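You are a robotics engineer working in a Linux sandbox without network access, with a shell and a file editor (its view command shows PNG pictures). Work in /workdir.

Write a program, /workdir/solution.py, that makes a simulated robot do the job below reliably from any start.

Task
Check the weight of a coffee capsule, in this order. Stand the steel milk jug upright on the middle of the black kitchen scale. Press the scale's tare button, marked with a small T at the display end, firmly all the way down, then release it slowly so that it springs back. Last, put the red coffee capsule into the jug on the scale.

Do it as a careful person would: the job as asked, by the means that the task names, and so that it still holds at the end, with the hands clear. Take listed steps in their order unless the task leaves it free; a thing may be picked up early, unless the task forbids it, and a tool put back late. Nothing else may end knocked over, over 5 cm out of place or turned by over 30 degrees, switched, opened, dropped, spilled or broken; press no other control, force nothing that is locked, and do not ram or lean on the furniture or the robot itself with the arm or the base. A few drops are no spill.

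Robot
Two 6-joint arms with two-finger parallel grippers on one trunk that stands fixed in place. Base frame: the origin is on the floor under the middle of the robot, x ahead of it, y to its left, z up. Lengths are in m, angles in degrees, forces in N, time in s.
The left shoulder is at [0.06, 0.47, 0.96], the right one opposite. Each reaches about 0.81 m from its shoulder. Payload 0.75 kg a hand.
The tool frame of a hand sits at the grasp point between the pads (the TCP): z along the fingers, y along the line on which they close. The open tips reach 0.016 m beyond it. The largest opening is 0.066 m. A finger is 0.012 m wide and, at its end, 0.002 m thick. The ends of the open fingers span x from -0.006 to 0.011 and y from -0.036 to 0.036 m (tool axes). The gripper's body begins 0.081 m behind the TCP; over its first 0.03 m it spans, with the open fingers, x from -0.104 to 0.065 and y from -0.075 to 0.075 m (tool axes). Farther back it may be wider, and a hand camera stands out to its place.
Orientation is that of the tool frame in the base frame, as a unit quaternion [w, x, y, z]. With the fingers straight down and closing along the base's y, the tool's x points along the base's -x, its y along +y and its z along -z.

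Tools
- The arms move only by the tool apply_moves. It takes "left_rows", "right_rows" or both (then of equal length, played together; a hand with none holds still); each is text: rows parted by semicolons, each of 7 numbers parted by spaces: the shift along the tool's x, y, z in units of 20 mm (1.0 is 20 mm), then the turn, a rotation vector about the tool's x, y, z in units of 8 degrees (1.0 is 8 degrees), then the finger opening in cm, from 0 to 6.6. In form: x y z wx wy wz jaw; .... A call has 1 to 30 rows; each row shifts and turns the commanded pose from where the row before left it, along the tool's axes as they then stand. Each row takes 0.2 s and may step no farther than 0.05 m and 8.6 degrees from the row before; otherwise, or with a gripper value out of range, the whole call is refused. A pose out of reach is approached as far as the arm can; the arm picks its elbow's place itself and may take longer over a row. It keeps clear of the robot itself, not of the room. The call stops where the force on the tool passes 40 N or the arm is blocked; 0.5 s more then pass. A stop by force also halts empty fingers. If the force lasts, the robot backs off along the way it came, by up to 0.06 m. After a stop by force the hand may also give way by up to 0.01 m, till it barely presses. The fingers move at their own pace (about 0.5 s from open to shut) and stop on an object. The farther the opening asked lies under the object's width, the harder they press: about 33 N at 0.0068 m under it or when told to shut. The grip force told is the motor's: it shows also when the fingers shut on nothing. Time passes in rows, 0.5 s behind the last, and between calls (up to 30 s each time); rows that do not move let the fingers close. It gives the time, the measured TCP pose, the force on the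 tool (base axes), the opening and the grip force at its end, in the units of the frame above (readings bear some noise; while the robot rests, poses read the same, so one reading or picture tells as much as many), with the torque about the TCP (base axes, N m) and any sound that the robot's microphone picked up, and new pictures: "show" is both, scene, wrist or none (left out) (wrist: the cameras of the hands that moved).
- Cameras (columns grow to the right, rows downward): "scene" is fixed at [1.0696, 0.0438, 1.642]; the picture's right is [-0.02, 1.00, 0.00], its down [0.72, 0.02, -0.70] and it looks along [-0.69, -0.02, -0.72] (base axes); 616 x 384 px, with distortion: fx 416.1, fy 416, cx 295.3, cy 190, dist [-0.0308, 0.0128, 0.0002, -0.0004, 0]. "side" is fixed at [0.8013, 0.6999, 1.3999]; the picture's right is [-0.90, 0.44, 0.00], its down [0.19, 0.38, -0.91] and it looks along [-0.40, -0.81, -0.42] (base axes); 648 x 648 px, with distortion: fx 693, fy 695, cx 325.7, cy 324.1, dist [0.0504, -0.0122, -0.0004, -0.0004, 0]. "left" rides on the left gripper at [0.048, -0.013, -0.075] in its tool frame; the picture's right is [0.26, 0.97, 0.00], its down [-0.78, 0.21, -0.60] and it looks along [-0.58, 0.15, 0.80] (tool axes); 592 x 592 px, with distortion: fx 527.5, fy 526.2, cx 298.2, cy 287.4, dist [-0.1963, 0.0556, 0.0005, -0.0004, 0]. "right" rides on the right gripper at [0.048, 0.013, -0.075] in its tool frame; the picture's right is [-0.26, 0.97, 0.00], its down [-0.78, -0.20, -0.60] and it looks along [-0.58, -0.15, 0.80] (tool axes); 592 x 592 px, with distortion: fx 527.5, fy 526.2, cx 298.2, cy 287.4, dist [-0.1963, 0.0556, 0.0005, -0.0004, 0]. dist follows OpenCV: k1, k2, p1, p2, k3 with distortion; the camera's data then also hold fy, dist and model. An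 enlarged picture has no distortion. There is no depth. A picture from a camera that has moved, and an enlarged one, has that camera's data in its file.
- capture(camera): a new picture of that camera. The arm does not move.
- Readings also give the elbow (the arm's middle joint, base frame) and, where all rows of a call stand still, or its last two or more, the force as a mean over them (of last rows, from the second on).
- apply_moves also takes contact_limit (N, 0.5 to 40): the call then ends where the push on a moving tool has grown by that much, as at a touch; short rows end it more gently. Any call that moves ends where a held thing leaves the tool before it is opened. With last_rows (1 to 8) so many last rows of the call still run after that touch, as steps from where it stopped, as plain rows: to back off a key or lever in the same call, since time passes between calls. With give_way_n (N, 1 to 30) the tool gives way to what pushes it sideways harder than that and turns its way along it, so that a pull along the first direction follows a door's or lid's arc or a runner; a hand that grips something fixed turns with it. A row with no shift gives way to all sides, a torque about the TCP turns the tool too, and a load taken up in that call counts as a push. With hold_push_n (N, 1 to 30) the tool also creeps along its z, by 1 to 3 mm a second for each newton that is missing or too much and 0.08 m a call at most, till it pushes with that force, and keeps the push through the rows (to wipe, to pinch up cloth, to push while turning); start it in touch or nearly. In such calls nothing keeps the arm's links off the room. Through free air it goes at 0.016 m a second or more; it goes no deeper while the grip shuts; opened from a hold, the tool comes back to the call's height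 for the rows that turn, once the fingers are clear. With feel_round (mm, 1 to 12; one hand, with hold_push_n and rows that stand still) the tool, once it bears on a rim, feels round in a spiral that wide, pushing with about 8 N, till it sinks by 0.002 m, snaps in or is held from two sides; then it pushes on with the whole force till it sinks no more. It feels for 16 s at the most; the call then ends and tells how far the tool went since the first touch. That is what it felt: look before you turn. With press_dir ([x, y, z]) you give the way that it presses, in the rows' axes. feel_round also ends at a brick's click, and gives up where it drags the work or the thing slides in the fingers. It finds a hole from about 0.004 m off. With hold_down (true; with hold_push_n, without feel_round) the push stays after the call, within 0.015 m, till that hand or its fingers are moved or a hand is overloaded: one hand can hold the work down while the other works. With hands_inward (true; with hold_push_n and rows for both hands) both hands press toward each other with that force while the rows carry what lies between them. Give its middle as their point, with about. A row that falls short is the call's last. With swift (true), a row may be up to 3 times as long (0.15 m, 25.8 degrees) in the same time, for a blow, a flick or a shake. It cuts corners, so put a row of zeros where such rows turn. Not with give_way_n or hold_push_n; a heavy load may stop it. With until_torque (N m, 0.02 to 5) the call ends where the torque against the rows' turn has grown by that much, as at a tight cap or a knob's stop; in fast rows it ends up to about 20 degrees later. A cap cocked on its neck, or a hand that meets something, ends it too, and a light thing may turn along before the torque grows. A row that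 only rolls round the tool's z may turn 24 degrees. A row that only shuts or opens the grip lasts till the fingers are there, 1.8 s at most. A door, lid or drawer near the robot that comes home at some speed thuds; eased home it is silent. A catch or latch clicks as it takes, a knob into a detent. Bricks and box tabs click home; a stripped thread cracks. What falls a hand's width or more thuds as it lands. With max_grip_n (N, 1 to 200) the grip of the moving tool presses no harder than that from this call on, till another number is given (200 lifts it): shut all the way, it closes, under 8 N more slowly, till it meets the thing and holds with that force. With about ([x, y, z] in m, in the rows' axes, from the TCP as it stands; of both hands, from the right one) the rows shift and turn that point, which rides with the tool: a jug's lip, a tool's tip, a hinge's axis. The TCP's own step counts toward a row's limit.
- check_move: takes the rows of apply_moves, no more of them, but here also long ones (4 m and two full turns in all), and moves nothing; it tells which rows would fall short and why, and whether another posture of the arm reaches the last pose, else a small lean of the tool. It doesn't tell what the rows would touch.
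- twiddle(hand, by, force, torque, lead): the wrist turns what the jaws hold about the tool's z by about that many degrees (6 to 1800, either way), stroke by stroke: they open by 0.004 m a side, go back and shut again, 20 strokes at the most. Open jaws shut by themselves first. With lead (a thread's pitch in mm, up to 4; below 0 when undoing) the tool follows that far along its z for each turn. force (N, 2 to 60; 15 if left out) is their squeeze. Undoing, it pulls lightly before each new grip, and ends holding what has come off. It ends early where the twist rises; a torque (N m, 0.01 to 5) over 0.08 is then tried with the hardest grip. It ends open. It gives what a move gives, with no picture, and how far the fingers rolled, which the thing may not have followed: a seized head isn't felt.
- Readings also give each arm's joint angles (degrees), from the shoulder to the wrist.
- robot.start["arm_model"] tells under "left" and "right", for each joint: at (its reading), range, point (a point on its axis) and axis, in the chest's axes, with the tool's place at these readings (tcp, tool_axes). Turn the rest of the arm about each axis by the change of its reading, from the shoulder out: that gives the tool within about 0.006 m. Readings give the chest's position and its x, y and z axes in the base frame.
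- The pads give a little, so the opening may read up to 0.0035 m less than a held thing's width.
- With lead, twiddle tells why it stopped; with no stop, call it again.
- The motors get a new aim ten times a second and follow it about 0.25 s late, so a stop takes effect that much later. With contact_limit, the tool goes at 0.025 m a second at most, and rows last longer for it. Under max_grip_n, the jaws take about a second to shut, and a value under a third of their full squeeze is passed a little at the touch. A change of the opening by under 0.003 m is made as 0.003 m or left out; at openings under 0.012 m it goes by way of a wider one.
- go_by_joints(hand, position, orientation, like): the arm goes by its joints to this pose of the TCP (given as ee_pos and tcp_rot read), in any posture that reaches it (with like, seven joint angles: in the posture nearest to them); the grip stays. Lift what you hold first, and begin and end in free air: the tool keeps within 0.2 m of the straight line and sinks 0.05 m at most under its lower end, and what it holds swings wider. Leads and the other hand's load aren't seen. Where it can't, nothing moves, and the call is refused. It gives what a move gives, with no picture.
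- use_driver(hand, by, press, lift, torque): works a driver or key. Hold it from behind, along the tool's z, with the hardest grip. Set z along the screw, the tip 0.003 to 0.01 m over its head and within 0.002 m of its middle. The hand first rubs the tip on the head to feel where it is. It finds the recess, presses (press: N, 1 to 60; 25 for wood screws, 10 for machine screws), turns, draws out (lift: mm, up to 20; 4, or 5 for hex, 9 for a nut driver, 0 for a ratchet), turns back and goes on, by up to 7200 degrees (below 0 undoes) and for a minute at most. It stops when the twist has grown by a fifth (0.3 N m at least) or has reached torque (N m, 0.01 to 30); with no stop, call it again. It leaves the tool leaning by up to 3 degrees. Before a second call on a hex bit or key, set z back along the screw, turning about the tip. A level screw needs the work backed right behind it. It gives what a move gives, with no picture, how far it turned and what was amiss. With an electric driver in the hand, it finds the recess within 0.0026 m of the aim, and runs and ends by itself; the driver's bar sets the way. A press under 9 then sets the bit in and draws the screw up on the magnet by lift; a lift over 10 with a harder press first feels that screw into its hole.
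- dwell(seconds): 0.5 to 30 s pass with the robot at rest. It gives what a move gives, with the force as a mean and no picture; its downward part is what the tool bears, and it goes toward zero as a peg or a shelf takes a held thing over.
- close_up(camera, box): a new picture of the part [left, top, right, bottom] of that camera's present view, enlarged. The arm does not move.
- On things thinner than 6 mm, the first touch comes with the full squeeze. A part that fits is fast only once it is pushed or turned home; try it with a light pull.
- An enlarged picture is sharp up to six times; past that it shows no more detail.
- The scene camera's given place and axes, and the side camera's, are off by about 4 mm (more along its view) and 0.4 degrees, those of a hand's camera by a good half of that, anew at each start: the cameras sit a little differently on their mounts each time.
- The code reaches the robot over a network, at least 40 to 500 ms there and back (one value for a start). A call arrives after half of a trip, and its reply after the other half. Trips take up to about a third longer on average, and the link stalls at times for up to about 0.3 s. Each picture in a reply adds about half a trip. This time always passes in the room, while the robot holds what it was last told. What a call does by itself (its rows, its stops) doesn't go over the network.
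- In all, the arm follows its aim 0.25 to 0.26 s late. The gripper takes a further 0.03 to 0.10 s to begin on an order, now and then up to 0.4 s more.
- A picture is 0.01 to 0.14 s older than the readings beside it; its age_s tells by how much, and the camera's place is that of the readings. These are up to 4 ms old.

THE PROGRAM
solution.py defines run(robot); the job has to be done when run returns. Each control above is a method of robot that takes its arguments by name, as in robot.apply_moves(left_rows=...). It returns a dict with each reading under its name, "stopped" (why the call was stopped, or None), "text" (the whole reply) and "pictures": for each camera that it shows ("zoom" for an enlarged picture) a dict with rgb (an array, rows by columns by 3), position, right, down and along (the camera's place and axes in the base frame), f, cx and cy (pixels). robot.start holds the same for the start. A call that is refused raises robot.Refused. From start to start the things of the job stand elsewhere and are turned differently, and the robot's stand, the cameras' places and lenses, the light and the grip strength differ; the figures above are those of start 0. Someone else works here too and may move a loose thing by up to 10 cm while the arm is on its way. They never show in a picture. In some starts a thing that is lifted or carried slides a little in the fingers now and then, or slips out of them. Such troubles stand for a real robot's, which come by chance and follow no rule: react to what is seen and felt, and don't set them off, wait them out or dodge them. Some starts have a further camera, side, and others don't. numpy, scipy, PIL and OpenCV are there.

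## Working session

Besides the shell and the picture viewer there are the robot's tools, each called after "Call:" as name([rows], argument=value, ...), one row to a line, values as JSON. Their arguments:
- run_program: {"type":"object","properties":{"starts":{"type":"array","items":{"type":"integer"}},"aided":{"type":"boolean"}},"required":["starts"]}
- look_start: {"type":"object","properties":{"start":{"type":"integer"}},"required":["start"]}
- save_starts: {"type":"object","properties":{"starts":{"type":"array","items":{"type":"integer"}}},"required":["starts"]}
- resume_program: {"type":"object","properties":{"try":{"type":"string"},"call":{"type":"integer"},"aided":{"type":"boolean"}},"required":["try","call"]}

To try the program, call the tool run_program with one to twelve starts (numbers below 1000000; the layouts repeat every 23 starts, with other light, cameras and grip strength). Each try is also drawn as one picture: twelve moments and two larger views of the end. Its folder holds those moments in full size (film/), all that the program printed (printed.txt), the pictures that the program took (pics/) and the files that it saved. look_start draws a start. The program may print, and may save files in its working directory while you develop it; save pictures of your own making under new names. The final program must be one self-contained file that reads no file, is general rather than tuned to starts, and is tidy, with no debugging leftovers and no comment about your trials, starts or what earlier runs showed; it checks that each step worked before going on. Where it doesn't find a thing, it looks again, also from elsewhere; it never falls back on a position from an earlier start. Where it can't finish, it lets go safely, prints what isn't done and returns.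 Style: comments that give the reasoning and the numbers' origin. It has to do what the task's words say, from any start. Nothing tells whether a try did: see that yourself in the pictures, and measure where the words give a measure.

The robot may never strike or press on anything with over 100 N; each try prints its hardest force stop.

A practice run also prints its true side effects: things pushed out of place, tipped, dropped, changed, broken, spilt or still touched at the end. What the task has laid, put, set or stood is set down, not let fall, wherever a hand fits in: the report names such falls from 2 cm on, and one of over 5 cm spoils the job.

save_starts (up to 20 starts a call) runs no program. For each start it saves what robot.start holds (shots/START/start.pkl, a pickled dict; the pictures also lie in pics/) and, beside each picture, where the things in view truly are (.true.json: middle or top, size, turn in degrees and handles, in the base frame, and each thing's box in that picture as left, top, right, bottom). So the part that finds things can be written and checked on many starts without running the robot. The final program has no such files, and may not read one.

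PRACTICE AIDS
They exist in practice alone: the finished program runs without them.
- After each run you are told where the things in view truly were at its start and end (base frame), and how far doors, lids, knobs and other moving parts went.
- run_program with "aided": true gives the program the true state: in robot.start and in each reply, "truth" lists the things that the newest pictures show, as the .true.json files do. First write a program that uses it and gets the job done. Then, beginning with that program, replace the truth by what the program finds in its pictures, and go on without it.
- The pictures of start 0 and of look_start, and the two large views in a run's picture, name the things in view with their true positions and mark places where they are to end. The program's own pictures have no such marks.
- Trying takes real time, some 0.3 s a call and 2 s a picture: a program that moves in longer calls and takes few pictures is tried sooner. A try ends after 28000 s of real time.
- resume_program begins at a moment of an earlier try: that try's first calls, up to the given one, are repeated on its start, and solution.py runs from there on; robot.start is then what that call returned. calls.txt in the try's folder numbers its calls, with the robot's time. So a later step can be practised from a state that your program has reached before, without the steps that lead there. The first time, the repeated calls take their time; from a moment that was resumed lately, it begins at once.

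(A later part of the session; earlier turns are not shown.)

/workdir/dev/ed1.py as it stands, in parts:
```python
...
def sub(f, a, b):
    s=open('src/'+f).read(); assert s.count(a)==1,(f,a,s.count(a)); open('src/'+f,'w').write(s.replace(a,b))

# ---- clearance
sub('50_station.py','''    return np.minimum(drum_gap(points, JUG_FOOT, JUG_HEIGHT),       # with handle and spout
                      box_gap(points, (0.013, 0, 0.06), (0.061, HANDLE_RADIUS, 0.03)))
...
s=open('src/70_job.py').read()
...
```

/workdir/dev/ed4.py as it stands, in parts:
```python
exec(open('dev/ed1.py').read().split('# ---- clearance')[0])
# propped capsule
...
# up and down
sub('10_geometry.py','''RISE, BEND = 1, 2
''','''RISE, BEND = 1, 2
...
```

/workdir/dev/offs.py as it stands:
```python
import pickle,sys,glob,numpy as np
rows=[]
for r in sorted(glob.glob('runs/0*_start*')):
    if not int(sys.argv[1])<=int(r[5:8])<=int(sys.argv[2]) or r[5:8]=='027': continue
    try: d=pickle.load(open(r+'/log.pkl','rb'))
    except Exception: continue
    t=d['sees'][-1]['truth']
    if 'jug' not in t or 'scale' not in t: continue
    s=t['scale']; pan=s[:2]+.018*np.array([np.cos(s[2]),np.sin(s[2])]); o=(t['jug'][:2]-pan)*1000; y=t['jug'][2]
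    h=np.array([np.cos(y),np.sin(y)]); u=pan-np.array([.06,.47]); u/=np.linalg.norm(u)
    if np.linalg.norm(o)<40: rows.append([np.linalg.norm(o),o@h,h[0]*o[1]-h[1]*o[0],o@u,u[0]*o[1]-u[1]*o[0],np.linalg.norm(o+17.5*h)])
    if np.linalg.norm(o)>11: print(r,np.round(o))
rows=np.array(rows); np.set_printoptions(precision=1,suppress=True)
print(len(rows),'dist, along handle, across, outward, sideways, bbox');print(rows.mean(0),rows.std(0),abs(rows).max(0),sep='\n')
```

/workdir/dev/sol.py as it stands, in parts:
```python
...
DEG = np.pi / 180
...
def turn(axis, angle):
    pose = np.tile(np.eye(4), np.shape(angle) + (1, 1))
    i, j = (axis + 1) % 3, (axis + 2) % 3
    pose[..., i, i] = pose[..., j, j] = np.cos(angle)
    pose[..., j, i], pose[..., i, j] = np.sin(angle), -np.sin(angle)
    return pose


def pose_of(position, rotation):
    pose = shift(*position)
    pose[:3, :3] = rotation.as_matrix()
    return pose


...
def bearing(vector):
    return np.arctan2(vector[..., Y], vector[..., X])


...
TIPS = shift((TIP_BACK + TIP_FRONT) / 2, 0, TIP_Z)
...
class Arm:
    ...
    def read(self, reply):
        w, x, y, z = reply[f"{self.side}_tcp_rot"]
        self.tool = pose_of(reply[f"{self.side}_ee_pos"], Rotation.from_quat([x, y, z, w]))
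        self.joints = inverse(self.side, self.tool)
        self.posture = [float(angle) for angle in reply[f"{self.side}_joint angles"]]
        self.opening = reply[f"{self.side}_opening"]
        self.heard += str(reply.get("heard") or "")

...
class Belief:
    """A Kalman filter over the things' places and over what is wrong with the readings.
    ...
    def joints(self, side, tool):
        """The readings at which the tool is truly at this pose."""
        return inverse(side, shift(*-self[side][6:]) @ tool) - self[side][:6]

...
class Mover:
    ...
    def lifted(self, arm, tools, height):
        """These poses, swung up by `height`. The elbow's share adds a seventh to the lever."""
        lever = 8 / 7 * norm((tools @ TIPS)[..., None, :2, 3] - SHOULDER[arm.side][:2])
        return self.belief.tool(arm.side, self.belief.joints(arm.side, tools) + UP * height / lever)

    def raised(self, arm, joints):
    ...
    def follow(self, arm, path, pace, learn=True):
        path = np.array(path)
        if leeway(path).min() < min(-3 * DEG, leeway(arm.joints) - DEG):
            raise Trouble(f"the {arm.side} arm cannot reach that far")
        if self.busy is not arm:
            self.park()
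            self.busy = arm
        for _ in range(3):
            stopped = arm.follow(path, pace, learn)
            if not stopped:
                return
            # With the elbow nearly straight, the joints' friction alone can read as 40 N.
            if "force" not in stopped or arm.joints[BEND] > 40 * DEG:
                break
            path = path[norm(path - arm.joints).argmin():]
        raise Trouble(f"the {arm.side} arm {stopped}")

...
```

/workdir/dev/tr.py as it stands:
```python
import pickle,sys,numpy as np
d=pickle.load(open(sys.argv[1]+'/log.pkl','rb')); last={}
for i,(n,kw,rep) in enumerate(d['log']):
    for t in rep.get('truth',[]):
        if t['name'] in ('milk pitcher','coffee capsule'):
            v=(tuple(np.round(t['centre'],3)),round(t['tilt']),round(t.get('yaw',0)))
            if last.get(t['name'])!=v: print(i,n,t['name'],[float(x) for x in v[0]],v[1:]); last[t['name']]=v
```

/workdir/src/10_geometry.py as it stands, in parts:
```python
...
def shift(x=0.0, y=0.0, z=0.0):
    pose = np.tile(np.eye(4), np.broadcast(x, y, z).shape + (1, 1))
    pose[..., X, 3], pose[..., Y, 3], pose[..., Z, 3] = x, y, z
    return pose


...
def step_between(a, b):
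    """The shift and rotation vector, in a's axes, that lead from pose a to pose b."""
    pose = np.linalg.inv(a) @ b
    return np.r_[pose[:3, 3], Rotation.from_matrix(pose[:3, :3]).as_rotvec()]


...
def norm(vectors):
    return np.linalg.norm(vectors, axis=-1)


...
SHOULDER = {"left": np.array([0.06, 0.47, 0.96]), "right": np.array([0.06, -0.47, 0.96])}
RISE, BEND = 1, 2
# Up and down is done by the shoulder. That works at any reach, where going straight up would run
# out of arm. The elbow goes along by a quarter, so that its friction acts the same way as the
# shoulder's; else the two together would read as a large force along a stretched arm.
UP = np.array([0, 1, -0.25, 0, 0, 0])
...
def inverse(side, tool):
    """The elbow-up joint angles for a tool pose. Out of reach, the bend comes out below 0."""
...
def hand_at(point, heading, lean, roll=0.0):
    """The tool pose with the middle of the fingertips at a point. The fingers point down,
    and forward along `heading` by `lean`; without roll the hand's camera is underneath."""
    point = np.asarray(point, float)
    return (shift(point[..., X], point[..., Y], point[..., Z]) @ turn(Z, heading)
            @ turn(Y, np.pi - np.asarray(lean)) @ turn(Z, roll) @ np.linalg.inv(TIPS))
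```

View /workdir/runs/039_start262/film.png

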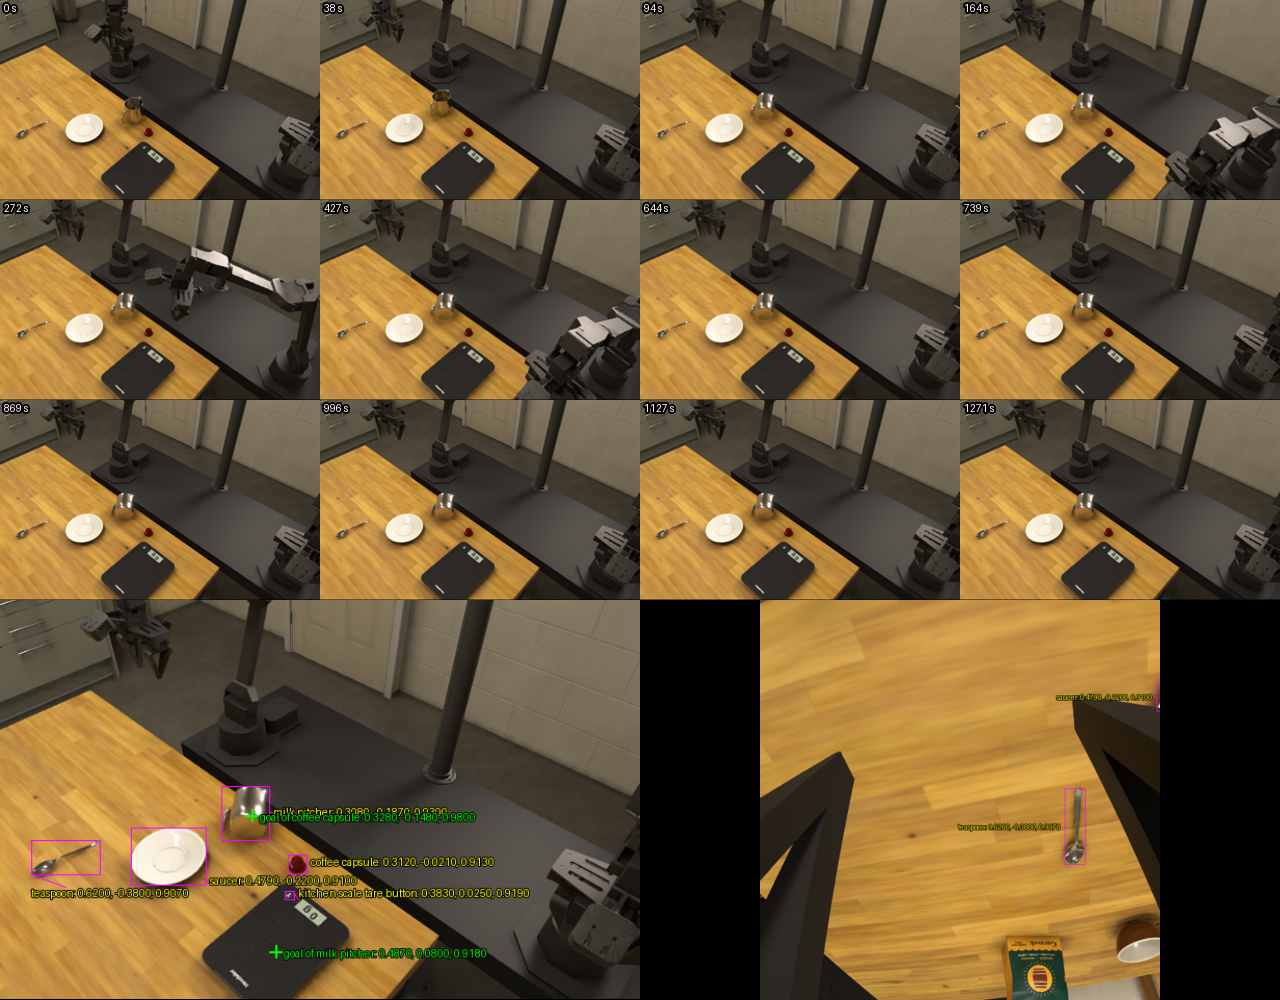

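```bash
cd /workdir && cat dev/slips.py | head -40; cat > dev/slips2.py <<'EOF'
import pickle,glob,sys
from sol import *
np.set_printoptions(linewidth=200,suppress=True,precision=0)
def tool(r,side):
    w,x,y,z=r[side+'_tcp_rot']; return pose_of(r[side+'_ee_pos'],Rotation.from_quat([x,y,z,w]))
J=[];C=[];n=0
for f in sorted(sum([glob.glob(f'runs/{p}_*/log.pkl') for p in sys.argv[1:]],[])):
    try: d=pickle.load(open(f,'rb')); L=d['log']
    except Exception: continue
    n+=1
    def tr(i,name,step):
        while 0<=i<len(L):
            for t in L[i][2].get('truth',[]):
                if t['name']==name: return t
            i+=step
    for i,(nm,kw,r) in enumerate(L):
        if nm!='apply_moves' or i==0: continue
        side='left' if 'left_rows' in kw else 'right'
        p=next(L[k][2] for k in range(i-1,-1,-1) if side+'_opening' in L[k][2])
        jaw=float(kw[side+'_rows'].split()[-1])
        if jaw==0 and 'max_grip_n' not in kw and p[side+'_opening']>.0012 and r[side+'_opening']<.001:
            cap=p[side+'_opening']>.015; name='coffee capsule' if cap else 'milk pitcher'
            a,b=tr(i-1,name,-1),tr(i+2,name,1)
            if a is None or b is None: continue
            T0,T1=tool(p,side),tool(r,side); h=bearing(-T0[:3,0]+T0[:3,2]); R=turn(Z,-h)[:3,:3]
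            mv=R@(T1-T0)[:3,3]*1000; dv=R@(np.array(b['centre'])-a['centre'])*1000
            # where the thing sat against the fingertips
            rel=R@(np.array(a['centre'])-(T0@TIPS)[:3,3])*1000
            (C if cap else J).append(f"{f[5:-8]:14s} #{i:3d} lean {np.arccos(-T0[2,2])/DEG:3.0f} open {p[side+'_opening']*1000:4.1f} z {a['centre'][2]:.3f} tilt {a['tilt']:3d} | hand moved {mv} thing {dv} tilt {b['tilt']}")
print(n,'runs'); print('\n'.join(J)); print(); print('\n'.join(C))
EOF
PYTHONPATH=$PYTHONPATH:dev timeout 570 python3 dev/slips2.py 01[0-9] 02[0-9] 03[0-9]
```

```text
import pickle,sys,glob,numpy as np,re
for r in sorted(glob.glob('runs/0[23]*_start*')):
    if r[5:8] in ('027',) or int(r[5:8])<int(sys.argv[1]): continue
    try: d=pickle.load(open(r+'/log.pkl','rb'))
    except Exception: continue
    log=d['log']; prev={}
    for i,(n,kw,rep) in enumerate(log):
        for s in 'left','right':
            if s+'_opening' not in rep: continue
            o=rep[s+'_opening']; rows=kw.get(s+'_rows')
            jaw=float(rows.split()[-1]) if rows else None
            p=prev.get(s)
            if p and p[1]==0 and p[0]>0.0012 and o<0.0012 and jaw in (0,None):
                name='milk pitcher' if p[0]<0.011 else 'coffee capsule'
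                after=None
                for m,k2,r2 in log[i+1:]:
                    t=[t for t in r2.get('truth',[]) if t['name']==name]
                    if t: after=t[0]; break
                h=np.array(rep[s+'_ee_pos']); h0=np.array(p[2])
                print(r[5:],i,s,name[:4],'hand',np.round(h0,2),'->',np.round(h,2),'lands',None if after is None else (np.round(after['centre'],3),round(after['tilt'])), 'stop' if rep.get('stopped') else '')
            prev[s]=(o,jaw if jaw is not None else (p[1] if p else 6.6),rep[s+'_ee_pos'])
210 runs
013_start0     # 23 lean  28 open  4.8 z 0.989 tilt   7 | hand moved [ 55. -26.   3.] thing [ -73. -106.  -59.] tilt 91
016_start0     # 20 lean   8 open  3.0 z 0.946 tilt   1 | hand moved [ 6. -6. 49.] thing [ 1. -9. -1.] tilt 0
016_start0     #155 lean   3 open  3.0 z 0.947 tilt   3 | hand moved [-2.  8. 44.] thing [-2. 12. -2.] tilt 0
016_start0     #341 lean   3 open  3.0 z 0.946 tilt   1 | hand moved [ 0. -5. 57.] thing [ 8. 46. -1.] tilt 0
016_start0     #387 lean   3 open  3.0 z 0.946 tilt   1 | hand moved [ 1. -4. 48.] thing [  2. -20.  -1.] tilt 0
016_start11    # 26 lean   2 open  2.9 z 0.946 tilt   1 | hand moved [-2.  5. 49.] thing [-14. -39.  -1.] tilt 0
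016_start11    #112 lean   2 open  2.6 z 0.947 tilt   2 | hand moved [-1.  7. 52.] thing [-1. 56. -2.] tilt 0
016_start11    #320 lean   5 open  2.6 z 0.992 tilt   6 | hand moved [ 3. -0.  3.] thing [  0. -40. -47.] tilt 0
016_start11    #339 lean   2 open  2.6 z 0.946 tilt   2 | hand moved [-0.  6. 53.] thing [ 8. 50. -1.] tilt 0
016_start15    # 20 lean  32 open  4.7 z 0.947 tilt   2 | hand moved [-5.  2. 45.] thing [-5. 80. -2.] tilt 0
016_start15    #313 lean  24 open  4.3 z 0.976 tilt  14 | hand moved [-0. -1.  7.] thing [ 23. -64. -31.] tilt 0
016_start15    #542 lean   3 open  3.0 z 0.946 tilt   1 | hand moved [-5.  5. 51.] thing [ 1.  9. -1.] tilt 0
017_start7     #269 lean  44 open  8.1 z 0.947 tilt   2 | hand moved [-3. -2. 51.] thing [  1. -18.  -2.] tilt 0
018_start2     # 19 lean   9 open  3.6 z 0.947 tilt   2 | hand moved [ 2.  9. 52.] thing [17. 62. -2.] tilt 0
019_start7     # 39 lean  30 open  4.5 z 0.990 tilt   6 | hand moved [22. 84.  6.] thing [ 36. -16. -45.] tilt 0
020_start25    # 21 lean  19 open  4.2 z 0.946 tilt   1 | hand moved [ 1.  6. 51.] thing [19. 60. -1.] tilt 0
020_start25    # 61 lean  30 open  4.2 z 0.946 tilt   1 | hand moved [-5. -2. 58.] thing [ -5. -48.  -1.] tilt 0
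021_start46    # 23 lean  45 open  6.4 z 0.946 tilt   1 | hand moved [-4.  0. 54.] thing [ -0. -34.  -1.] tilt 0
022_start48    # 49 lean  49 open  6.5 z 0.946 tilt   1 | hand moved [-1. -1. 46.] thing [ 2. -6. -1.] tilt 0
022_start63    # 48 lean  33 open  4.6 z 0.946 tilt   0 | hand moved [-8.  0. 49.] thing [ -6. -28.  -1.] tilt 0
022_start63    # 67 lean  37 open  4.0 z 0.995 tilt   5 | hand moved [ -2. 120.  10.] thing [ 18. 147. -50.] tilt 0
023_start77    # 51 lean  47 open  4.3 z 0.986 tilt   7 | hand moved [  8. 109.  11.] thing [ 15.  40. -41.] tilt 0
023_start80    # 20 lean  36 open  4.3 z 0.946 tilt   0 | hand moved [-7.  2. 47.] thing [17. 40. -1.] tilt 0
024_start102   # 21 lean  22 open  7.7 z 0.983 tilt  18 | hand moved [0. 0. 3.] thing [ 18.  58. -38.] tilt 0
024_start104   # 47 lean  46 open  5.1 z 0.946 tilt   1 | hand moved [-9.  3. 49.] thing [  0. -18.  -1.] tilt 0
024_start111   # 31 lean  31 open  7.8 z 0.954 tilt  36 | hand moved [-0.  0.  1.] thing [23. 47. -9.] tilt 0
025_start114   # 21 lean  34 open  4.7 z 0.946 tilt   0 | hand moved [-4. -6. 49.] thing [ 29. -73.  -1.] tilt 0
025_start114   # 51 lean  39 open  4.0 z 0.999 tilt   5 | hand moved [-102.  105.   -1.] thing [-41.  18. -54.] tilt 0
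025_start119   # 21 lean  26 open  3.2 z 0.993 tilt   5 | hand moved [12. 96.  9.] thing [ 44.  -9. -48.] tilt 0
026_start132   # 48 lean  37 open  5.2 z 0.989 tilt   6 | hand moved [-94. 106.  12.] thing [-41.  29. -40.] tilt 23
028_start132   # 20 lean  34 open  4.0 z 0.999 tilt   9 | hand moved [101.   1.   2.] thing [ 92.  62. -54.] tilt 0
030_start218   #101 lean  55 open 11.6 z 0.963 tilt   0 | hand moved [-6. -1. 39.] thing [0. 0. 0.] tilt 0
030_start219   # 18 lean  15 open  3.6 z 0.947 tilt   3 | hand moved [ 3.  5. 58.] thing [-8. 39. -2.] tilt 0
030_start219   # 56 lean  48 open  6.5 z 0.985 tilt   5 | hand moved [ 49. 150.  16.] thing [ 81.  62. -40.] tilt 0
030_start225   # 21 lean  29 open  4.0 z 0.997 tilt   5 | hand moved [-142.  109.    7.] thing [-130.   74.  -48.] tilt 18
032_start237   # 20 lean  41 open  5.0 z 0.946 tilt   1 | hand moved [-8.  3. 46.] thing [ 3.  6. -1.] tilt 0
037_start245   #133 lean  52 open  2.1 z 0.978 tilt  17 | hand moved [171. 125.  -4.] thing [146. 103. -15.] tilt 0
037_start247   # 19 lean  27 open  4.5 z 0.946 tilt   1 | hand moved [-5.  2. 54.] thing [ 3. 17. -1.] tilt 0
039_start255   # 40 lean  54 open  3.9 z 1.000 tilt  12 | hand moved [-10.  97.  -4.] thing [-31.  -8. -55.] tilt 0
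039_start262   # 30 lean  11 open  2.4 z 1.015 tilt  11 | hand moved [ -29. -136.   -1.] thing [ 13.   1. -85.] tilt 91
039_start265   # 39 lean  50 open  3.9 z 0.990 tilt  15 | hand moved [ 2. 46.  5.] thing [ -5. -90. -45.] tilt 0

018_start2     #165 lean  49 open 28.2 z 0.914 tilt   1 | hand moved [-0. -3. 50.] thing [ 4. -0. -1.] tilt 0
022_start48    #134 lean  33 open 26.7 z 0.964 tilt   4 | hand moved [-11.   4.  96.] thing [  9.  12. -51.] tilt 0
022_start59    # 63 lean  30 open 26.7 z 0.961 tilt   4 | hand moved [-11.  -3. 104.] thing [  7.  -7. -48.] tilt 0
025_start117   #101 lean  49 open 24.4 z 0.913 tilt   0 | hand moved [-0. -4. 47.] thing [-3. -1.  0.] tilt 0
025_start117   #142 lean  48 open 26.4 z 0.914 tilt   0 | hand moved [-1.  0. 45.] thing [-7. -1. -1.] tilt 0
026_start125   # 73 lean  56 open 27.6 z 1.057 tilt  12 | hand moved [16. 45. 16.] thing [  -8.  -25. -144.] tilt 180
032_start237   # 80 lean  20 open 26.4 z 0.970 tilt   6 | hand moved [-10.   9. 102.] thing [ 21.  34. -57.] tilt 0
032_start237   #102 lean  25 open 26.7 z 0.968 tilt   5 | hand moved [-1.  2. 25.] thing [ -0.   2. -45.] tilt 58
038_start251   # 82 lean  61 open 25.7 z 1.075 tilt  13 | hand moved [-56. 198.  -2.] thing [ -62.  215. -139.] tilt 107
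039_start268   # 91 lean  51 open 26.6 z 0.914 tilt   0 | hand moved [ 4.  1. 58.] thing [44. 42. -1.] tilt 0
039_start278   # 90 lean  26 open 22.8 z 1.051 tilt  14 | hand moved [112. 180.   7.] thing [ 116.   73. -120.] tilt 0
```

```bash
cd /workdir && for s in 265 278 264; do echo == $s; grep -E "PLAN |PLAN_PUSH|GRASP|STOP|TARE" runs/039_start$s/debug.txt | cut -c1-120; python3 dev/tr.py runs/039_start$s | grep milk | tail -12; done; python3 dev/offs.py 37 39 | tail -40
```

```text
== 265
PLAN #10 jug c3.4 right lean20 bend56 roll-85 gap 48 -> [395.   -5.  900.7] yaw 135
PLAN #12 jug c3.0 right lean20 bend56 roll-86 gap 48 -> [395.   -5.  899.8] yaw 135
GRASP #17 jug opening 3.1
PLAN #27 jug c3.7 left lean45 bend70 roll-50 gap 50 -> [692.5 188.1 918.9] yaw 135
PLAN #31 jug c3.3 left lean45 bend68 roll-50 gap 53 -> [691.9 186.1 919.5] yaw 135
GRASP #37 jug opening 5.9
  STOP 39 stopped in row 6 (left hand): the held thing left the tool; the commanded pose is now the measured one
PLAN #46 jug c3.8 left lean45 bend56 roll-31 gap 50 -> [691.7 185.9 919.5] yaw 120
PLAN #51 jug c3.4 left lean45 bend56 roll-29 gap 50 -> [692.9 185.  918.8] yaw 120
GRASP #57 jug opening 6.8
PLAN_PUSH #70 False off [  3.9 -17.5] alpha 169
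PLAN #73 jug c5.7 left lean50 bend35 roll34 gap 68 -> [692.8 187.  918.8] yaw 105
PLAN #77 jug c5.3 left lean50 bend34 roll34 gap 68 -> [692.9 187.  918.8] yaw 105
GRASP #82 jug opening 6.6
TARE off [  4.4 -16. ] true [  5.4 -17.1]
PLAN #113 capsule c0.8 left lean30 bend44 roll-5 gap 48 -> jug
PLAN #117 capsule c0.4 left lean30 bend44 roll-5 gap 48 -> jug
GRASP #123 capsule opening 27.0
59 apply_moves milk pitcher [0.695, 0.184, 1.0] (24, 113)
60 apply_moves milk pitcher [0.696, 0.189, 0.977] (22, 113)
61 apply_moves milk pitcher [0.696, 0.189, 0.968] (22, 113)
63 apply_moves milk pitcher [0.699, 0.18, 0.967] (13, 94)
64 apply_moves milk pitcher [0.698, 0.179, 0.963] (0, 91)
82 apply_moves milk pitcher [0.69, 0.178, 0.964] (1, 99)
83 apply_moves milk pitcher [0.703, 0.165, 1.003] (18, 84)
84 apply_moves milk pitcher [0.701, 0.183, 0.987] (18, 98)
85 apply_moves milk pitcher [0.7, 0.189, 0.971] (17, 99)
86 apply_moves milk pitcher [0.7, 0.19, 0.967] (16, 98)
88 apply_moves milk pitcher [0.703, 0.181, 0.966] (9, 82)
89 apply_moves milk pitcher [0.701, 0.18, 0.963] (0, 78)
== 278
PLAN #10 jug c3.5 right lean20 bend71 roll-90 gap 48 -> [395.  -5. 896.] yaw -60
PLAN #12 jug c3.0 right lean15 bend68 roll-87 gap 47 -> [395.  -20.  898.6] yaw -60
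PLAN #18 jug c5.9 left lean50 bend46 roll3 gap 50 -> [617.9  24.5 916.8] yaw -45
PLAN #22 jug c5.3 left lean50 bend48 roll-45 gap 50 -> [619.1  29.6 916.9] yaw -45
GRASP #28 jug opening 7.0
TARE off [ 8.9 -3.7] true [ 9.  -6.3]
PLAN #59 capsule c8.5 right lean51 bend42 roll-23 gap 0 -> [410.   25.  900.2] yaw 30
PLAN #61 capsule c5.1 right lean45 bend39 roll-4 gap 12 -> [410.   25.  901.3] yaw 30
GRASP #67 capsule opening 27.3
PLAN #77 capsule c0.6 left lean10 bend47 roll1 gap 24 -> jug
PLAN #81 capsule c0.1 left lean10 bend47 roll1 gap 28 -> jug
GRASP #87 capsule opening 24.3
  STOP 90 stopped in row 8 (left hand): the held thing left the tool; the commanded pose is now the measured one
PLAN #106 capsule c3.7 left lean45 bend43 roll8 gap 3 -> jug
PLAN #108 capsule c3.7 left lean45 bend43 roll8 gap 3 -> jug
PLAN #112 capsule c3.3 left lean45 bend44 roll10 gap 3 -> jug
GRASP #118 capsule opening 35.6
  STOP 119 stopped in row 5 (left hand): the held thing left the tool; the commanded pose is now the measured one
  STOP 121 stopped in row 4 (left hand): the held thing left the tool; the commanded pose is now the measured one
PLAN #138 capsule c3.7 left lean45 bend46 roll11 gap 3 -> jug
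PLAN #140 capsule c3.7 left lean45 bend46 roll11 gap 3 -> jug
PLAN #144 capsule c3.3 left lean45 bend46 roll11 gap 3 -> jug
PLAN #147 capsule c2.7 left lean50 bend43 roll-56 gap 6 -> jug
PLAN #150 capsule c3.1 left lean50 bend43 roll-56 gap 6 -> jug
PLAN #154 capsule c2.5 left lean50 bend43 roll-54 gap 6 -> jug
GRASP #160 capsule opening 25.1
0 start milk pitcher [0.452, -0.164, 0.945] (0, -52)
13 apply_moves milk pitcher [0.458, -0.108, 0.945] (0, -51)
28 apply_moves milk pitcher [0.453, -0.106, 0.947] (2, -61)
29 apply_moves milk pitcher [0.463, -0.11, 1.002] (11, -55)
30 apply_moves milk pitcher [0.636, 0.018, 0.999] (10, -50)
31 apply_moves milk pitcher [0.63, 0.014, 0.976] (8, -51)
32 apply_moves milk pitcher [0.63, 0.013, 0.969] (8, -50)
34 apply_moves milk pitcher [0.638, 0.012, 0.963] (0, -43)
35 apply_moves milk pitcher [0.638, 0.012, 0.963] (0, -42)
== 264
PLAN #10 jug c1.4 left lean35 bend36 roll-16 gap 49 -> [514.   77.9 909.1] yaw 120
PLAN #14 jug c1.0 left lean35 bend36 roll-16 gap 49 -> [521.   81.3 911.8] yaw 120
GRASP #19 jug opening 4.7
  STOP 21 stopped in row 7 (left hand): the force on the tool passed its limit at 40 N (the readings are from after the 
  STOP 23 stopped in row 3 (left hand): the force on the tool passed its limit at 40 N (the readings are from after the 
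TARE off [ 8.6 -3.3] true [ 9.3 -4.2]
PLAN #53 capsule c3.5 right lean25 bend50 roll-57 gap 17 -> [485.  -65.  895.8] yaw -45
PLAN #57 capsule c3.0 right lean20 bend43 roll-53 gap 19 -> [500.  -80.  896.6] yaw -45
GRASP #62 capsule opening 27.8
PLAN #72 capsule c1.8 left lean45 bend40 roll-15 gap 11 -> jug
PLAN #76 capsule c1.1 left lean40 bend34 roll-13 gap 17 -> jug
GRASP #82 capsule opening 26.8
19 apply_moves milk pitcher [0.301, -0.135, 0.946] (1, 126)
20 apply_moves milk pitcher [0.304, -0.137, 0.993] (6, 126)
21 apply_moves milk pitcher [0.322, -0.127, 0.994] (4, 125)
22 go_by_joints milk pitcher [0.323, -0.127, 0.993] (4, 125)
23 apply_moves milk pitcher [0.327, -0.128, 0.996] (7, 125)
24 go_by_joints milk pitcher [0.326, -0.128, 0.998] (7, 125)
25 apply_moves milk pitcher [0.524, 0.089, 0.991] (12, 121)
26 apply_moves milk pitcher [0.519, 0.089, 0.972] (10, 121)
27 apply_moves milk pitcher [0.52, 0.09, 0.966] (9, 123)
29 apply_moves milk pitcher [0.523, 0.087, 0.964] (0, 124)
30 apply_moves milk pitcher [0.522, 0.09, 0.963] (0, 126)
91 apply_moves milk pitcher [0.522, 0.091, 0.963] (0, 126)
runs/037_start238 [-222.   21.]
runs/039_start262 [-191. -255.]
runs/039_start265 [  5. -17.]
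30 dist, along handle, across, outward, sideways, bbox
[ 4.9 -1.3 -0.4  1.6  0.2 16.7]
[3.5 4.7 3.5 4.  4.2 4. ]
[17.9 15.6  8.8 12.  13.3 28.4]
```

```bash
cd /workdir && python3 - <<'EOF'
exec(open('dev/ed1.py').read().split('# ---- clearance')[0])
sub('10_geometry.py','''# Up and down is done by the shoulder. That works at any reach, where going straight up would run
# out of arm. The elbow goes along by a quarter, so that its friction acts the same way as the
# shoulder's; else the two together would read as a large force along a stretched arm.''','''# Swinging up by the shoulder works at any reach, where going straight up would run out of arm.
# The elbow goes along by a quarter, so that its friction acts the same way as the shoulder's;
# else the two together would read as a large force along a stretched arm.''')
sub('50_station.py','''        """These poses, swung up by `height`. The elbow's share adds a seventh to the lever."""
        lever = 8 / 7 * norm((tools @ TIPS)[..., None, :2, 3] - SHOULDER[arm.side][:2])
        return self.belief.tool(arm.side, self.belief.joints(arm.side, tools) + UP * height / lever)
''','''        """These poses, `height` higher. A stretched arm swings up, by 5 degrees for a lift. Near
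        by, that would be 10 degrees and tilt the jug, so a well bent arm goes straight up."""
        # The elbow's part in the swing adds a seventh to the lever.
        lever = 8 / 7 * norm((tools @ TIPS)[..., None, :2, 3] - SHOULDER[arm.side][:2])
        swung = self.belief.joints(arm.side, tools) + UP * height / lever
        straight = self.belief.joints(arm.side, shift(z=height) @ tools)
        share = np.clip((straight[..., BEND] - 45 * DEG) / (20 * DEG), 0, 1)
        share *= abs(straight - swung).max(axis=-1) < 30 * DEG      # else the wrist would flip
        return self.belief.tool(arm.side, swung + share[..., None] * (straight - swung))
''')
sub('50_station.py','''        for _ in range(3):
            stopped = arm.follow''','''        for _ in range(5):
            stopped = arm.follow''')
EOF
dev/build.sh dev/dbg.py; PYTHONPATH=$PYTHONPATH:dev python3 - <<'EOF'
from sol import *
np.set_printoptions(precision=1,suppress=True)
class A: side='left'
class M(Mover):
    def __init__(s): s.belief=Belief()
m=M()
for r,lean in (.3,0),(.4,0),(.5,10),(.55,20),(.6,30),(.65,35),(.7,45),(.75,50):
    t=hand_at(SHOULDER['left']+(r,0,.01),0,lean*DEG); u=m.lifted(A,t,.055)
    print(r,lean,'bend',round(inverse('left',t)[2]/DEG),((u@TIPS-t@TIPS)[:3,3]*1000),'turn',round(norm(step_between(t,u)[3:])/DEG,1),(inverse('left',u)-inverse('left',t))/DEG)
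print(m.lifted(A,np.array([t,t]),.05).shape,m.lifted(A,np.array([[t,t]]*3),.05).shape)
EOF
```

```text
0.3 0 bend 103 [ 0.  0. 55.] turn 0.0 [ 0.   1.8 -8.8  0.  10.6  0. ]
0.4 0 bend 81 [ 0.  0. 55.] turn 0.0 [ 0.   1.2 -9.   0.  10.2  0. ]
0.5 10 bend 63 [ 1.4  0.  55.9] turn 4.2 [ 0.   3.4 -4.8  0.   4.1  0. ]
0.55 20 bend 60 [ 1.4  0.  56.1] turn 4.8 [ 0.   3.9 -3.4  0.   2.5  0. ]
0.6 30 bend 57 [ 1.1  0.  56.3] turn 5.3 [ 0.   4.2 -1.9  0.   0.8  0. ]
0.65 35 bend 44 [ 0.4  0.  56.1] turn 5.3 [ 0.   4.2 -1.1  0.   0.   0. ]
0.7 45 bend 37 [-0.1  0.  56. ] turn 4.9 [ 0.   3.9 -1.   0.  -0.   0. ]
0.75 50 bend 0 [-2.3  0.  55.2] turn 4.6 [ 0.   4.8  1.4  0.  -1.2  0. ]
(2, 4, 4) (3, 2, 4, 4)
```

Call:
run_program(starts=[262,285,269,270,271,272,273,274,275,276,277,279], aided=true)

```text
start 262: the program ran to its end; ended at 1496 s after 419 calls; force stops 0; side effects: milk pitcher tipped; picture: runs/040_start262/film.png
truly, at the start (base frame, m): milk pitcher middle [0.311, -0.12, 0.945], turned 6.0 degrees; kitchen scale pan top [0.487, 0.08, 0.918], turned -90.0 degrees; kitchen scale tare button middle [0.383, 0.025, 0.919], slid to -0.0 (shut 0.0, open 0.002); coffee capsule middle [0.312, -0.021, 0.913], turned 47.0 degrees; saucer middle [0.479, -0.22, 0.91], turned -90.0 degrees; kitchen scale middle [0.469, 0.08, 0.909], turned -90.0 degrees
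truly, at the end (base frame, m): milk pitcher middle [0.334, -0.01, 0.937], turned -14.0 degrees; kitchen scale pan top [0.487, 0.08, 0.918], turned -90.0 degrees; kitchen scale tare button middle [0.383, 0.025, 0.919], slid to -0.0 (shut 0.0, open 0.002); coffee capsule middle [0.269, 0.019, 0.913], turned 57.0 degrees; saucer middle [0.479, -0.22, 0.91], turned -90.0 degrees; teaspoon middle [0.62, -0.38, 0.907], turned -6.0 degrees
truly, parts that move: kitchen scale tare button slides from 0 (shut) to 2 (open) mm: -0 at the start, -0 to -0 on the way, -0 at the end
Trouble: the left arm stopped in row 1 (left hand): the held thing left the tool; the commanded pose is now the measured one.
Trouble: the jug is nowhere to be seen.
Trouble: the jug is nowhere to be seen.
Trouble: the jug is nowhere to be seen.
Trouble: the jug is nowhere to be seen.
Trouble: the jug is nowhere to be seen.
Trouble: the hand's camera does not find the jug where it was thought to be.
Trouble: the hand's camera does not find the jug where it was thought to be.
Trouble: the hand's camera does not find the jug where it was thought to be.
Trouble: the hand's camera does not find the jug where it was thought to be.
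Trouble: the hand's camera does not find the jug where it was thought to be.
Trouble: the hand's camera does not find the jug where it was thought to be.
Not done: the jug is not on the middle of the scale; the scale is not tared; the capsule is not in the jug.

start 285: the program ran to its end; ended at 128 s after 77 calls; force stops 0; side effects: none; picture: runs/040_start285/film.png
truly, at the start (base frame, m): milk pitcher middle [0.311, -0.12, 0.945], turned 6.0 degrees; kitchen scale pan top [0.487, 0.08, 0.918], turned -90.0 degrees; kitchen scale tare button middle [0.383, 0.025, 0.919], slid to -0.0 (shut 0.0, open 0.002); coffee capsule middle [0.312, -0.021, 0.913], turned 47.0 degrees; saucer middle [0.479, -0.22, 0.91], turned -90.0 degrees; kitchen scale middle [0.469, 0.08, 0.909], turned -90.0 degrees
truly, at the end (base frame, m): milk pitcher middle [0.505, 0.076, 0.963], turned 4.0 degrees; kitchen scale pan top [0.487, 0.08, 0.918], turned -90.0 degrees; kitchen scale tare button middle [0.383, 0.025, 0.919], slid to -0.0 (shut 0.0, open 0.002); coffee capsule middle [0.482, 0.064, 0.936], turned 27.0 degrees; saucer middle [0.479, -0.22, 0.91], turned -90.0 degrees; teaspoon middle [0.62, -0.38, 0.907], turned -6.0 degrees
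truly, parts that move: kitchen scale tare button slides from 0 (shut) to 2 (open) mm: -0 at the start, -0 to 2 on the way, -0 at the end
Done.

start 269: the program ran to its end; ended at 123 s after 79 calls; force stops 0; side effects: none; picture: runs/040_start269/film.png
truly, at the start (base frame, m): milk pitcher middle [0.371, -0.087, 0.945], turned -143.0 degrees; kitchen scale pan top [0.547, 0.13, 0.918], turned -90.0 degrees; kitchen scale tare button middle [0.443, 0.075, 0.919], slid to -0.0 (shut 0.0, open 0.002); coffee capsule middle [0.347, 0.033, 0.913], turned 88.0 degrees; kitchen scale middle [0.529, 0.13, 0.909], turned -90.0 degrees
truly, at the end (base frame, m): milk pitcher middle [0.554, 0.117, 0.963], turned -77.0 degrees; kitchen scale pan top [0.547, 0.13, 0.918], turned -90.0 degrees; kitchen scale tare button middle [0.443, 0.075, 0.919], slid to -0.0 (shut 0.0, open 0.002)
truly, parts that move: kitchen scale tare button slides from 0 (shut) to 2 (open) mm: -0 at the start, -0 to 2 on the way, -0 at the end
Done.

start 270: the program ran to its end; ended at 193 s after 124 calls; force stops 0; side effects: none; picture: runs/040_start270/film.png
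truly, at the start (base frame, m): milk pitcher middle [0.363, -0.203, 0.945], turned -118.0 degrees; kitchen scale pan top [0.564, 0.13, 0.918], turned -90.0 degrees; kitchen scale tare button middle [0.46, 0.075, 0.919], slid to -0.0 (shut 0.0, open 0.002); coffee capsule middle [0.387, -0.017, 0.913], turned -46.0 degrees; saucer middle [0.556, -0.17, 0.91], turned -90.0 degrees
truly, at the end (base frame, m): milk pitcher middle [0.565, 0.112, 0.963], turned -78.0 degrees; kitchen scale pan top [0.564, 0.13, 0.918], turned -90.0 degrees; kitchen scale tare button middle [0.46, 0.075, 0.919], slid to -0.0 (shut 0.0, open 0.002); coffee capsule middle [0.558, 0.143, 0.935], turned 102.0 degrees
truly, parts that move: kitchen scale tare button slides from 0 (shut) to 2 (open) mm: -0 at the start, -0 to 2 on the way, -0 at the end
Trouble: the jug has been moved.
Done.

start 271: the program ran to its end; ended at 135 s after 76 calls; force stops 0; side effects: none; picture: runs/040_start271/film.png
truly, at the start (base frame, m): milk pitcher middle [0.329, -0.097, 0.945], turned -92.0 degrees; kitchen scale pan top [0.472, 0.18, 0.918], turned -90.0 degrees; kitchen scale tare button middle [0.368, 0.125, 0.919], slid to -0.0 (shut 0.0, open 0.002); coffee capsule middle [0.392, 0.057, 0.913], turned -122.0 degrees; kitchen scale middle [0.454, 0.18, 0.909], turned -90.0 degrees; saucer middle [0.464, -0.12, 0.91], turned -90.0 degrees
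truly, at the end (base frame, m): milk pitcher middle [0.48, 0.165, 0.963], turned -73.0 degrees; kitchen scale tare button middle [0.368, 0.125, 0.919], slid to -0.0 (shut 0.0, open 0.002); coffee capsule middle [0.475, 0.172, 0.935], turned -104.0 degrees; kitchen scale middle [0.454, 0.18, 0.909], turned -90.0 degrees
truly, parts that move: kitchen scale tare button slides from 0 (shut) to 2 (open) mm: -0 at the start, -0 to 2 on the way, -0 at the end
Done.

start 272: the program ran to its end; ended at 278 s after 200 calls; force stops 0; side effects: none; picture: runs/040_start272/film.png
truly, at the start (base frame, m): milk pitcher middle [0.382, 0.063, 0.945], turned 136.0 degrees; kitchen scale pan top [0.504, 0.334, 0.918], turned -45.0 degrees; kitchen scale tare button middle [0.47, 0.222, 0.919], slid to -0.0 (shut 0.0, open 0.002); coffee capsule middle [0.613, 0.213, 0.913], turned 85.0 degrees; kitchen scale middle [0.491, 0.322, 0.909], turned -45.0 degrees
truly, at the end (base frame, m): milk pitcher middle [0.494, 0.346, 0.963], turned 134.0 degrees; kitchen scale pan top [0.504, 0.334, 0.918], turned -45.0 degrees; kitchen scale tare button middle [0.469, 0.222, 0.919], slid to -0.0 (shut 0.0, open 0.002); coffee capsule middle [0.608, 0.094, 0.913], turned 172.0 degrees; kitchen scale middle [0.491, 0.322, 0.909], turned -45.0 degrees
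truly, parts that move: kitchen scale tare button slides from 0 (shut) to 2 (open) mm: -0 at the start, -0 to 2 on the way, -0 at the end
Trouble: the left arm stopped in row 4 (left hand): the held thing left the tool; the commanded pose is now the measured one.
Trouble: the left arm stopped in row 4 (left hand): the held thing left the tool; the commanded pose is now the measured one.
Trouble: the hand's camera does not find the capsule where it was thought to be.
Trouble: the hand's camera does not find the capsule where it was thought to be.
Trouble: the hand's camera does not find the capsule where it was thought to be.
Trouble: the hand's camera does not find the capsule where it was thought to be.
Trouble: the hand's camera does not find the capsule where it was thought to be.
Trouble: the hand's camera does not find the capsule where it was thought to be.
Not done: the capsule is not in the jug.

start 273: the program ran to its end; ended at 230 s after 165 calls; force stops 0; side effects: none; picture: runs/040_start273/film.png
truly, at the start (base frame, m): milk pitcher middle [0.348, 0.144, 0.945], turned 79.0 degrees; kitchen scale pan top [0.572, 0.23, 0.918], turned -90.0 degrees; kitchen scale tare button middle [0.468, 0.175, 0.919], slid to -0.0 (shut 0.0, open 0.002); coffee capsule middle [0.469, 0.058, 0.913], turned -158.0 degrees; kitchen scale middle [0.554, 0.23, 0.909], turned -90.0 degrees
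truly, at the end (base frame, m): milk pitcher middle [0.572, 0.243, 0.963], turned 102.0 degrees; kitchen scale pan top [0.572, 0.23, 0.918], turned -90.0 degrees; kitchen scale tare button middle [0.468, 0.175, 0.919], slid to -0.0 (shut 0.0, open 0.002); coffee capsule middle [0.729, 0.046, 0.913], turned 80.0 degrees; kitchen scale middle [0.554, 0.23, 0.909], turned -90.0 degrees
truly, parts that move: kitchen scale tare button slides from 0 (shut) to 2 (open) mm: -0 at the start, -0 to 2 on the way, -0 at the end
Trouble: the left arm stopped in row 7 (left hand): the held thing left the tool; the commanded pose is now the measured one.
Trouble: the capsule has been moved.
Trouble: the left arm stopped in row 6 (left hand): the held thing left the tool; the commanded pose is now the measured one.
Trouble: the hand's camera does not find the capsule where it was thought to be.
Trouble: the hand's camera does not find the capsule where it was thought to be.
Trouble: the hand's camera does not find the capsule where it was thought to be.
Trouble: the hand's camera does not find the capsule where it was thought to be.
Trouble: the hand's camera does not find the capsule where it was thought to be.
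Trouble: the hand's camera does not find the capsule where it was thought to be.
Not done: the capsule is not in the jug.

start 274: the program ran to its end; ended at 181 s after 100 calls; force stops 0; side effects: none; picture: runs/040_start274/film.png
truly, at the start (base frame, m): milk pitcher middle [0.432, -0.093, 0.945], turned -68.0 degrees; kitchen scale pan top [0.628, 0.093, 0.918], turned -90.0 degrees; kitchen scale tare button middle [0.524, 0.038, 0.919], slid to -0.0 (shut 0.0, open 0.002); coffee capsule middle [0.626, -0.074, 0.913], turned -148.0 degrees
truly, at the end (base frame, m): milk pitcher middle [0.637, 0.085, 0.963], turned -58.0 degrees; kitchen scale tare button middle [0.524, 0.038, 0.919], slid to -0.0 (shut 0.0, open 0.002); teaspoon middle [0.62, -0.48, 0.907], turned -6.0 degrees
truly, parts that move: kitchen scale tare button slides from 0 (shut) to 2 (open) mm: -0 at the start, -0 to 2 on the way, -0 at the end
Done.

start 275: the program ran to its end; ended at 236 s after 131 calls; force stops 0; side effects: none; picture: runs/040_start275/film.png
truly, at the start (base frame, m): milk pitcher middle [0.35, -0.113, 0.945], turned 97.0 degrees; kitchen scale pan top [0.506, 0.08, 0.918], turned -90.0 degrees; kitchen scale tare button middle [0.402, 0.025, 0.919], slid to -0.0 (shut 0.0, open 0.002); coffee capsule middle [0.507, -0.102, 0.913], turned -67.0 degrees; saucer middle [0.498, -0.22, 0.91], turned -90.0 degrees; kitchen scale middle [0.488, 0.08, 0.909], turned -90.0 degrees
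truly, at the end (base frame, m): milk pitcher middle [0.499, 0.1, 0.963], turned 107.0 degrees; kitchen scale pan top [0.506, 0.08, 0.918], turned -90.0 degrees; kitchen scale tare button middle [0.402, 0.025, 0.919], slid to -0.0 (shut 0.0, open 0.002); coffee capsule middle [0.518, 0.078, 0.935], turned -124.0 degrees; saucer middle [0.498, -0.22, 0.91], turned -90.0 degrees; teaspoon middle [0.62, -0.38, 0.907], turned -6.0 degrees
truly, parts that move: kitchen scale tare button slides from 0 (shut) to 2 (open) mm: -0 at the start, -0 to 2 on the way, -0 at the end
Trouble: the jug has been moved.
Trouble: the right arm stopped in row 8 (right hand): the held thing left the tool; the commanded pose is now the measured one.
Done.

start 276: the program ran to its end; ended at 144 s after 85 calls; force stops 1, the hardest at 40 N; side effects: none; picture: runs/040_start276/film.png
truly, at the start (base frame, m): milk pitcher middle [0.426, -0.132, 0.945], turned -67.0 degrees; kitchen scale pan top [0.673, 0.18, 0.918], turned -90.0 degrees; kitchen scale tare button middle [0.569, 0.125, 0.919], slid to -0.0 (shut 0.0, open 0.002); coffee capsule middle [0.556, -0.076, 0.913], turned 92.0 degrees
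truly, at the end (base frame, m): milk pitcher middle [0.687, 0.172, 0.963], turned -32.0 degrees; kitchen scale pan top [0.673, 0.18, 0.918], turned -90.0 degrees; kitchen scale tare button middle [0.569, 0.125, 0.919], slid to -0.0 (shut 0.0, open 0.002); coffee capsule middle [0.673, 0.184, 0.935], turned 103.0 degrees
truly, parts that move: kitchen scale tare button slides from 0 (shut) to 2 (open) mm: -0 at the start, -0 to 2 on the way, -0 at the end
Done.

start 277: the program ran to its end; ended at 160 s after 98 calls; force stops 0; side effects: none; picture: runs/040_start277/film.png
truly, at the start (base frame, m): milk pitcher middle [0.313, -0.128, 0.945], turned -135.0 degrees; kitchen scale pan top [0.628, 0.078, 0.918], turned -90.0 degrees; kitchen scale tare button middle [0.524, 0.023, 0.919], slid to -0.0 (shut 0.0, open 0.002); coffee capsule middle [0.541, -0.082, 0.913], turned -24.0 degrees; saucer middle [0.62, -0.222, 0.91], turned -90.0 degrees
truly, at the end (base frame, m): milk pitcher middle [0.634, 0.062, 0.963], turned -78.0 degrees; kitchen scale tare button middle [0.524, 0.023, 0.919], slid to -0.0 (shut 0.0, open 0.002); coffee capsule middle [0.616, 0.08, 0.935], turned -62.0 degrees; teaspoon middle [0.62, -0.48, 0.907], turned -6.0 degrees
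truly, parts that move: kitchen scale tare button slides from 0 (shut) to 2 (open) mm: -0 at the start, -0 to 2 on the way, -0 at the end
Done.

start 279: the program ran to its end; ended at 175 s after 99 calls; force stops 0; side effects: none; picture: runs/040_start279/film.png
truly, at the start (base frame, m): milk pitcher middle [0.365, -0.148, 0.945], turned -30.0 degrees; kitchen scale pan top [0.551, 0.08, 0.918], turned -90.0 degrees; kitchen scale tare button middle [0.447, 0.025, 0.919], slid to -0.0 (shut 0.0, open 0.002); coffee capsule middle [0.541, -0.098, 0.913], turned -130.0 degrees; kitchen scale middle [0.533, 0.08, 0.909], turned -90.0 degrees; saucer middle [0.543, -0.22, 0.91], turned -90.0 degrees
truly, at the end (base frame, m): milk pitcher middle [0.569, 0.068, 0.963], turned -32.0 degrees; kitchen scale pan top [0.551, 0.08, 0.918], turned -90.0 degrees; kitchen scale tare button middle [0.447, 0.025, 0.919], slid to -0.0 (shut 0.0, open 0.002); coffee capsule middle [0.546, 0.085, 0.944], turned -160.0 degrees; saucer middle [0.543, -0.22, 0.91], turned -90.0 degrees; teaspoon middle [0.62, -0.38, 0.907], turned -6.0 degrees
truly, parts that move: kitchen scale tare button slides from 0 (shut) to 2 (open) mm: -0 at the start, -0 to 2 on the way, -0 at the end
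Done.
```

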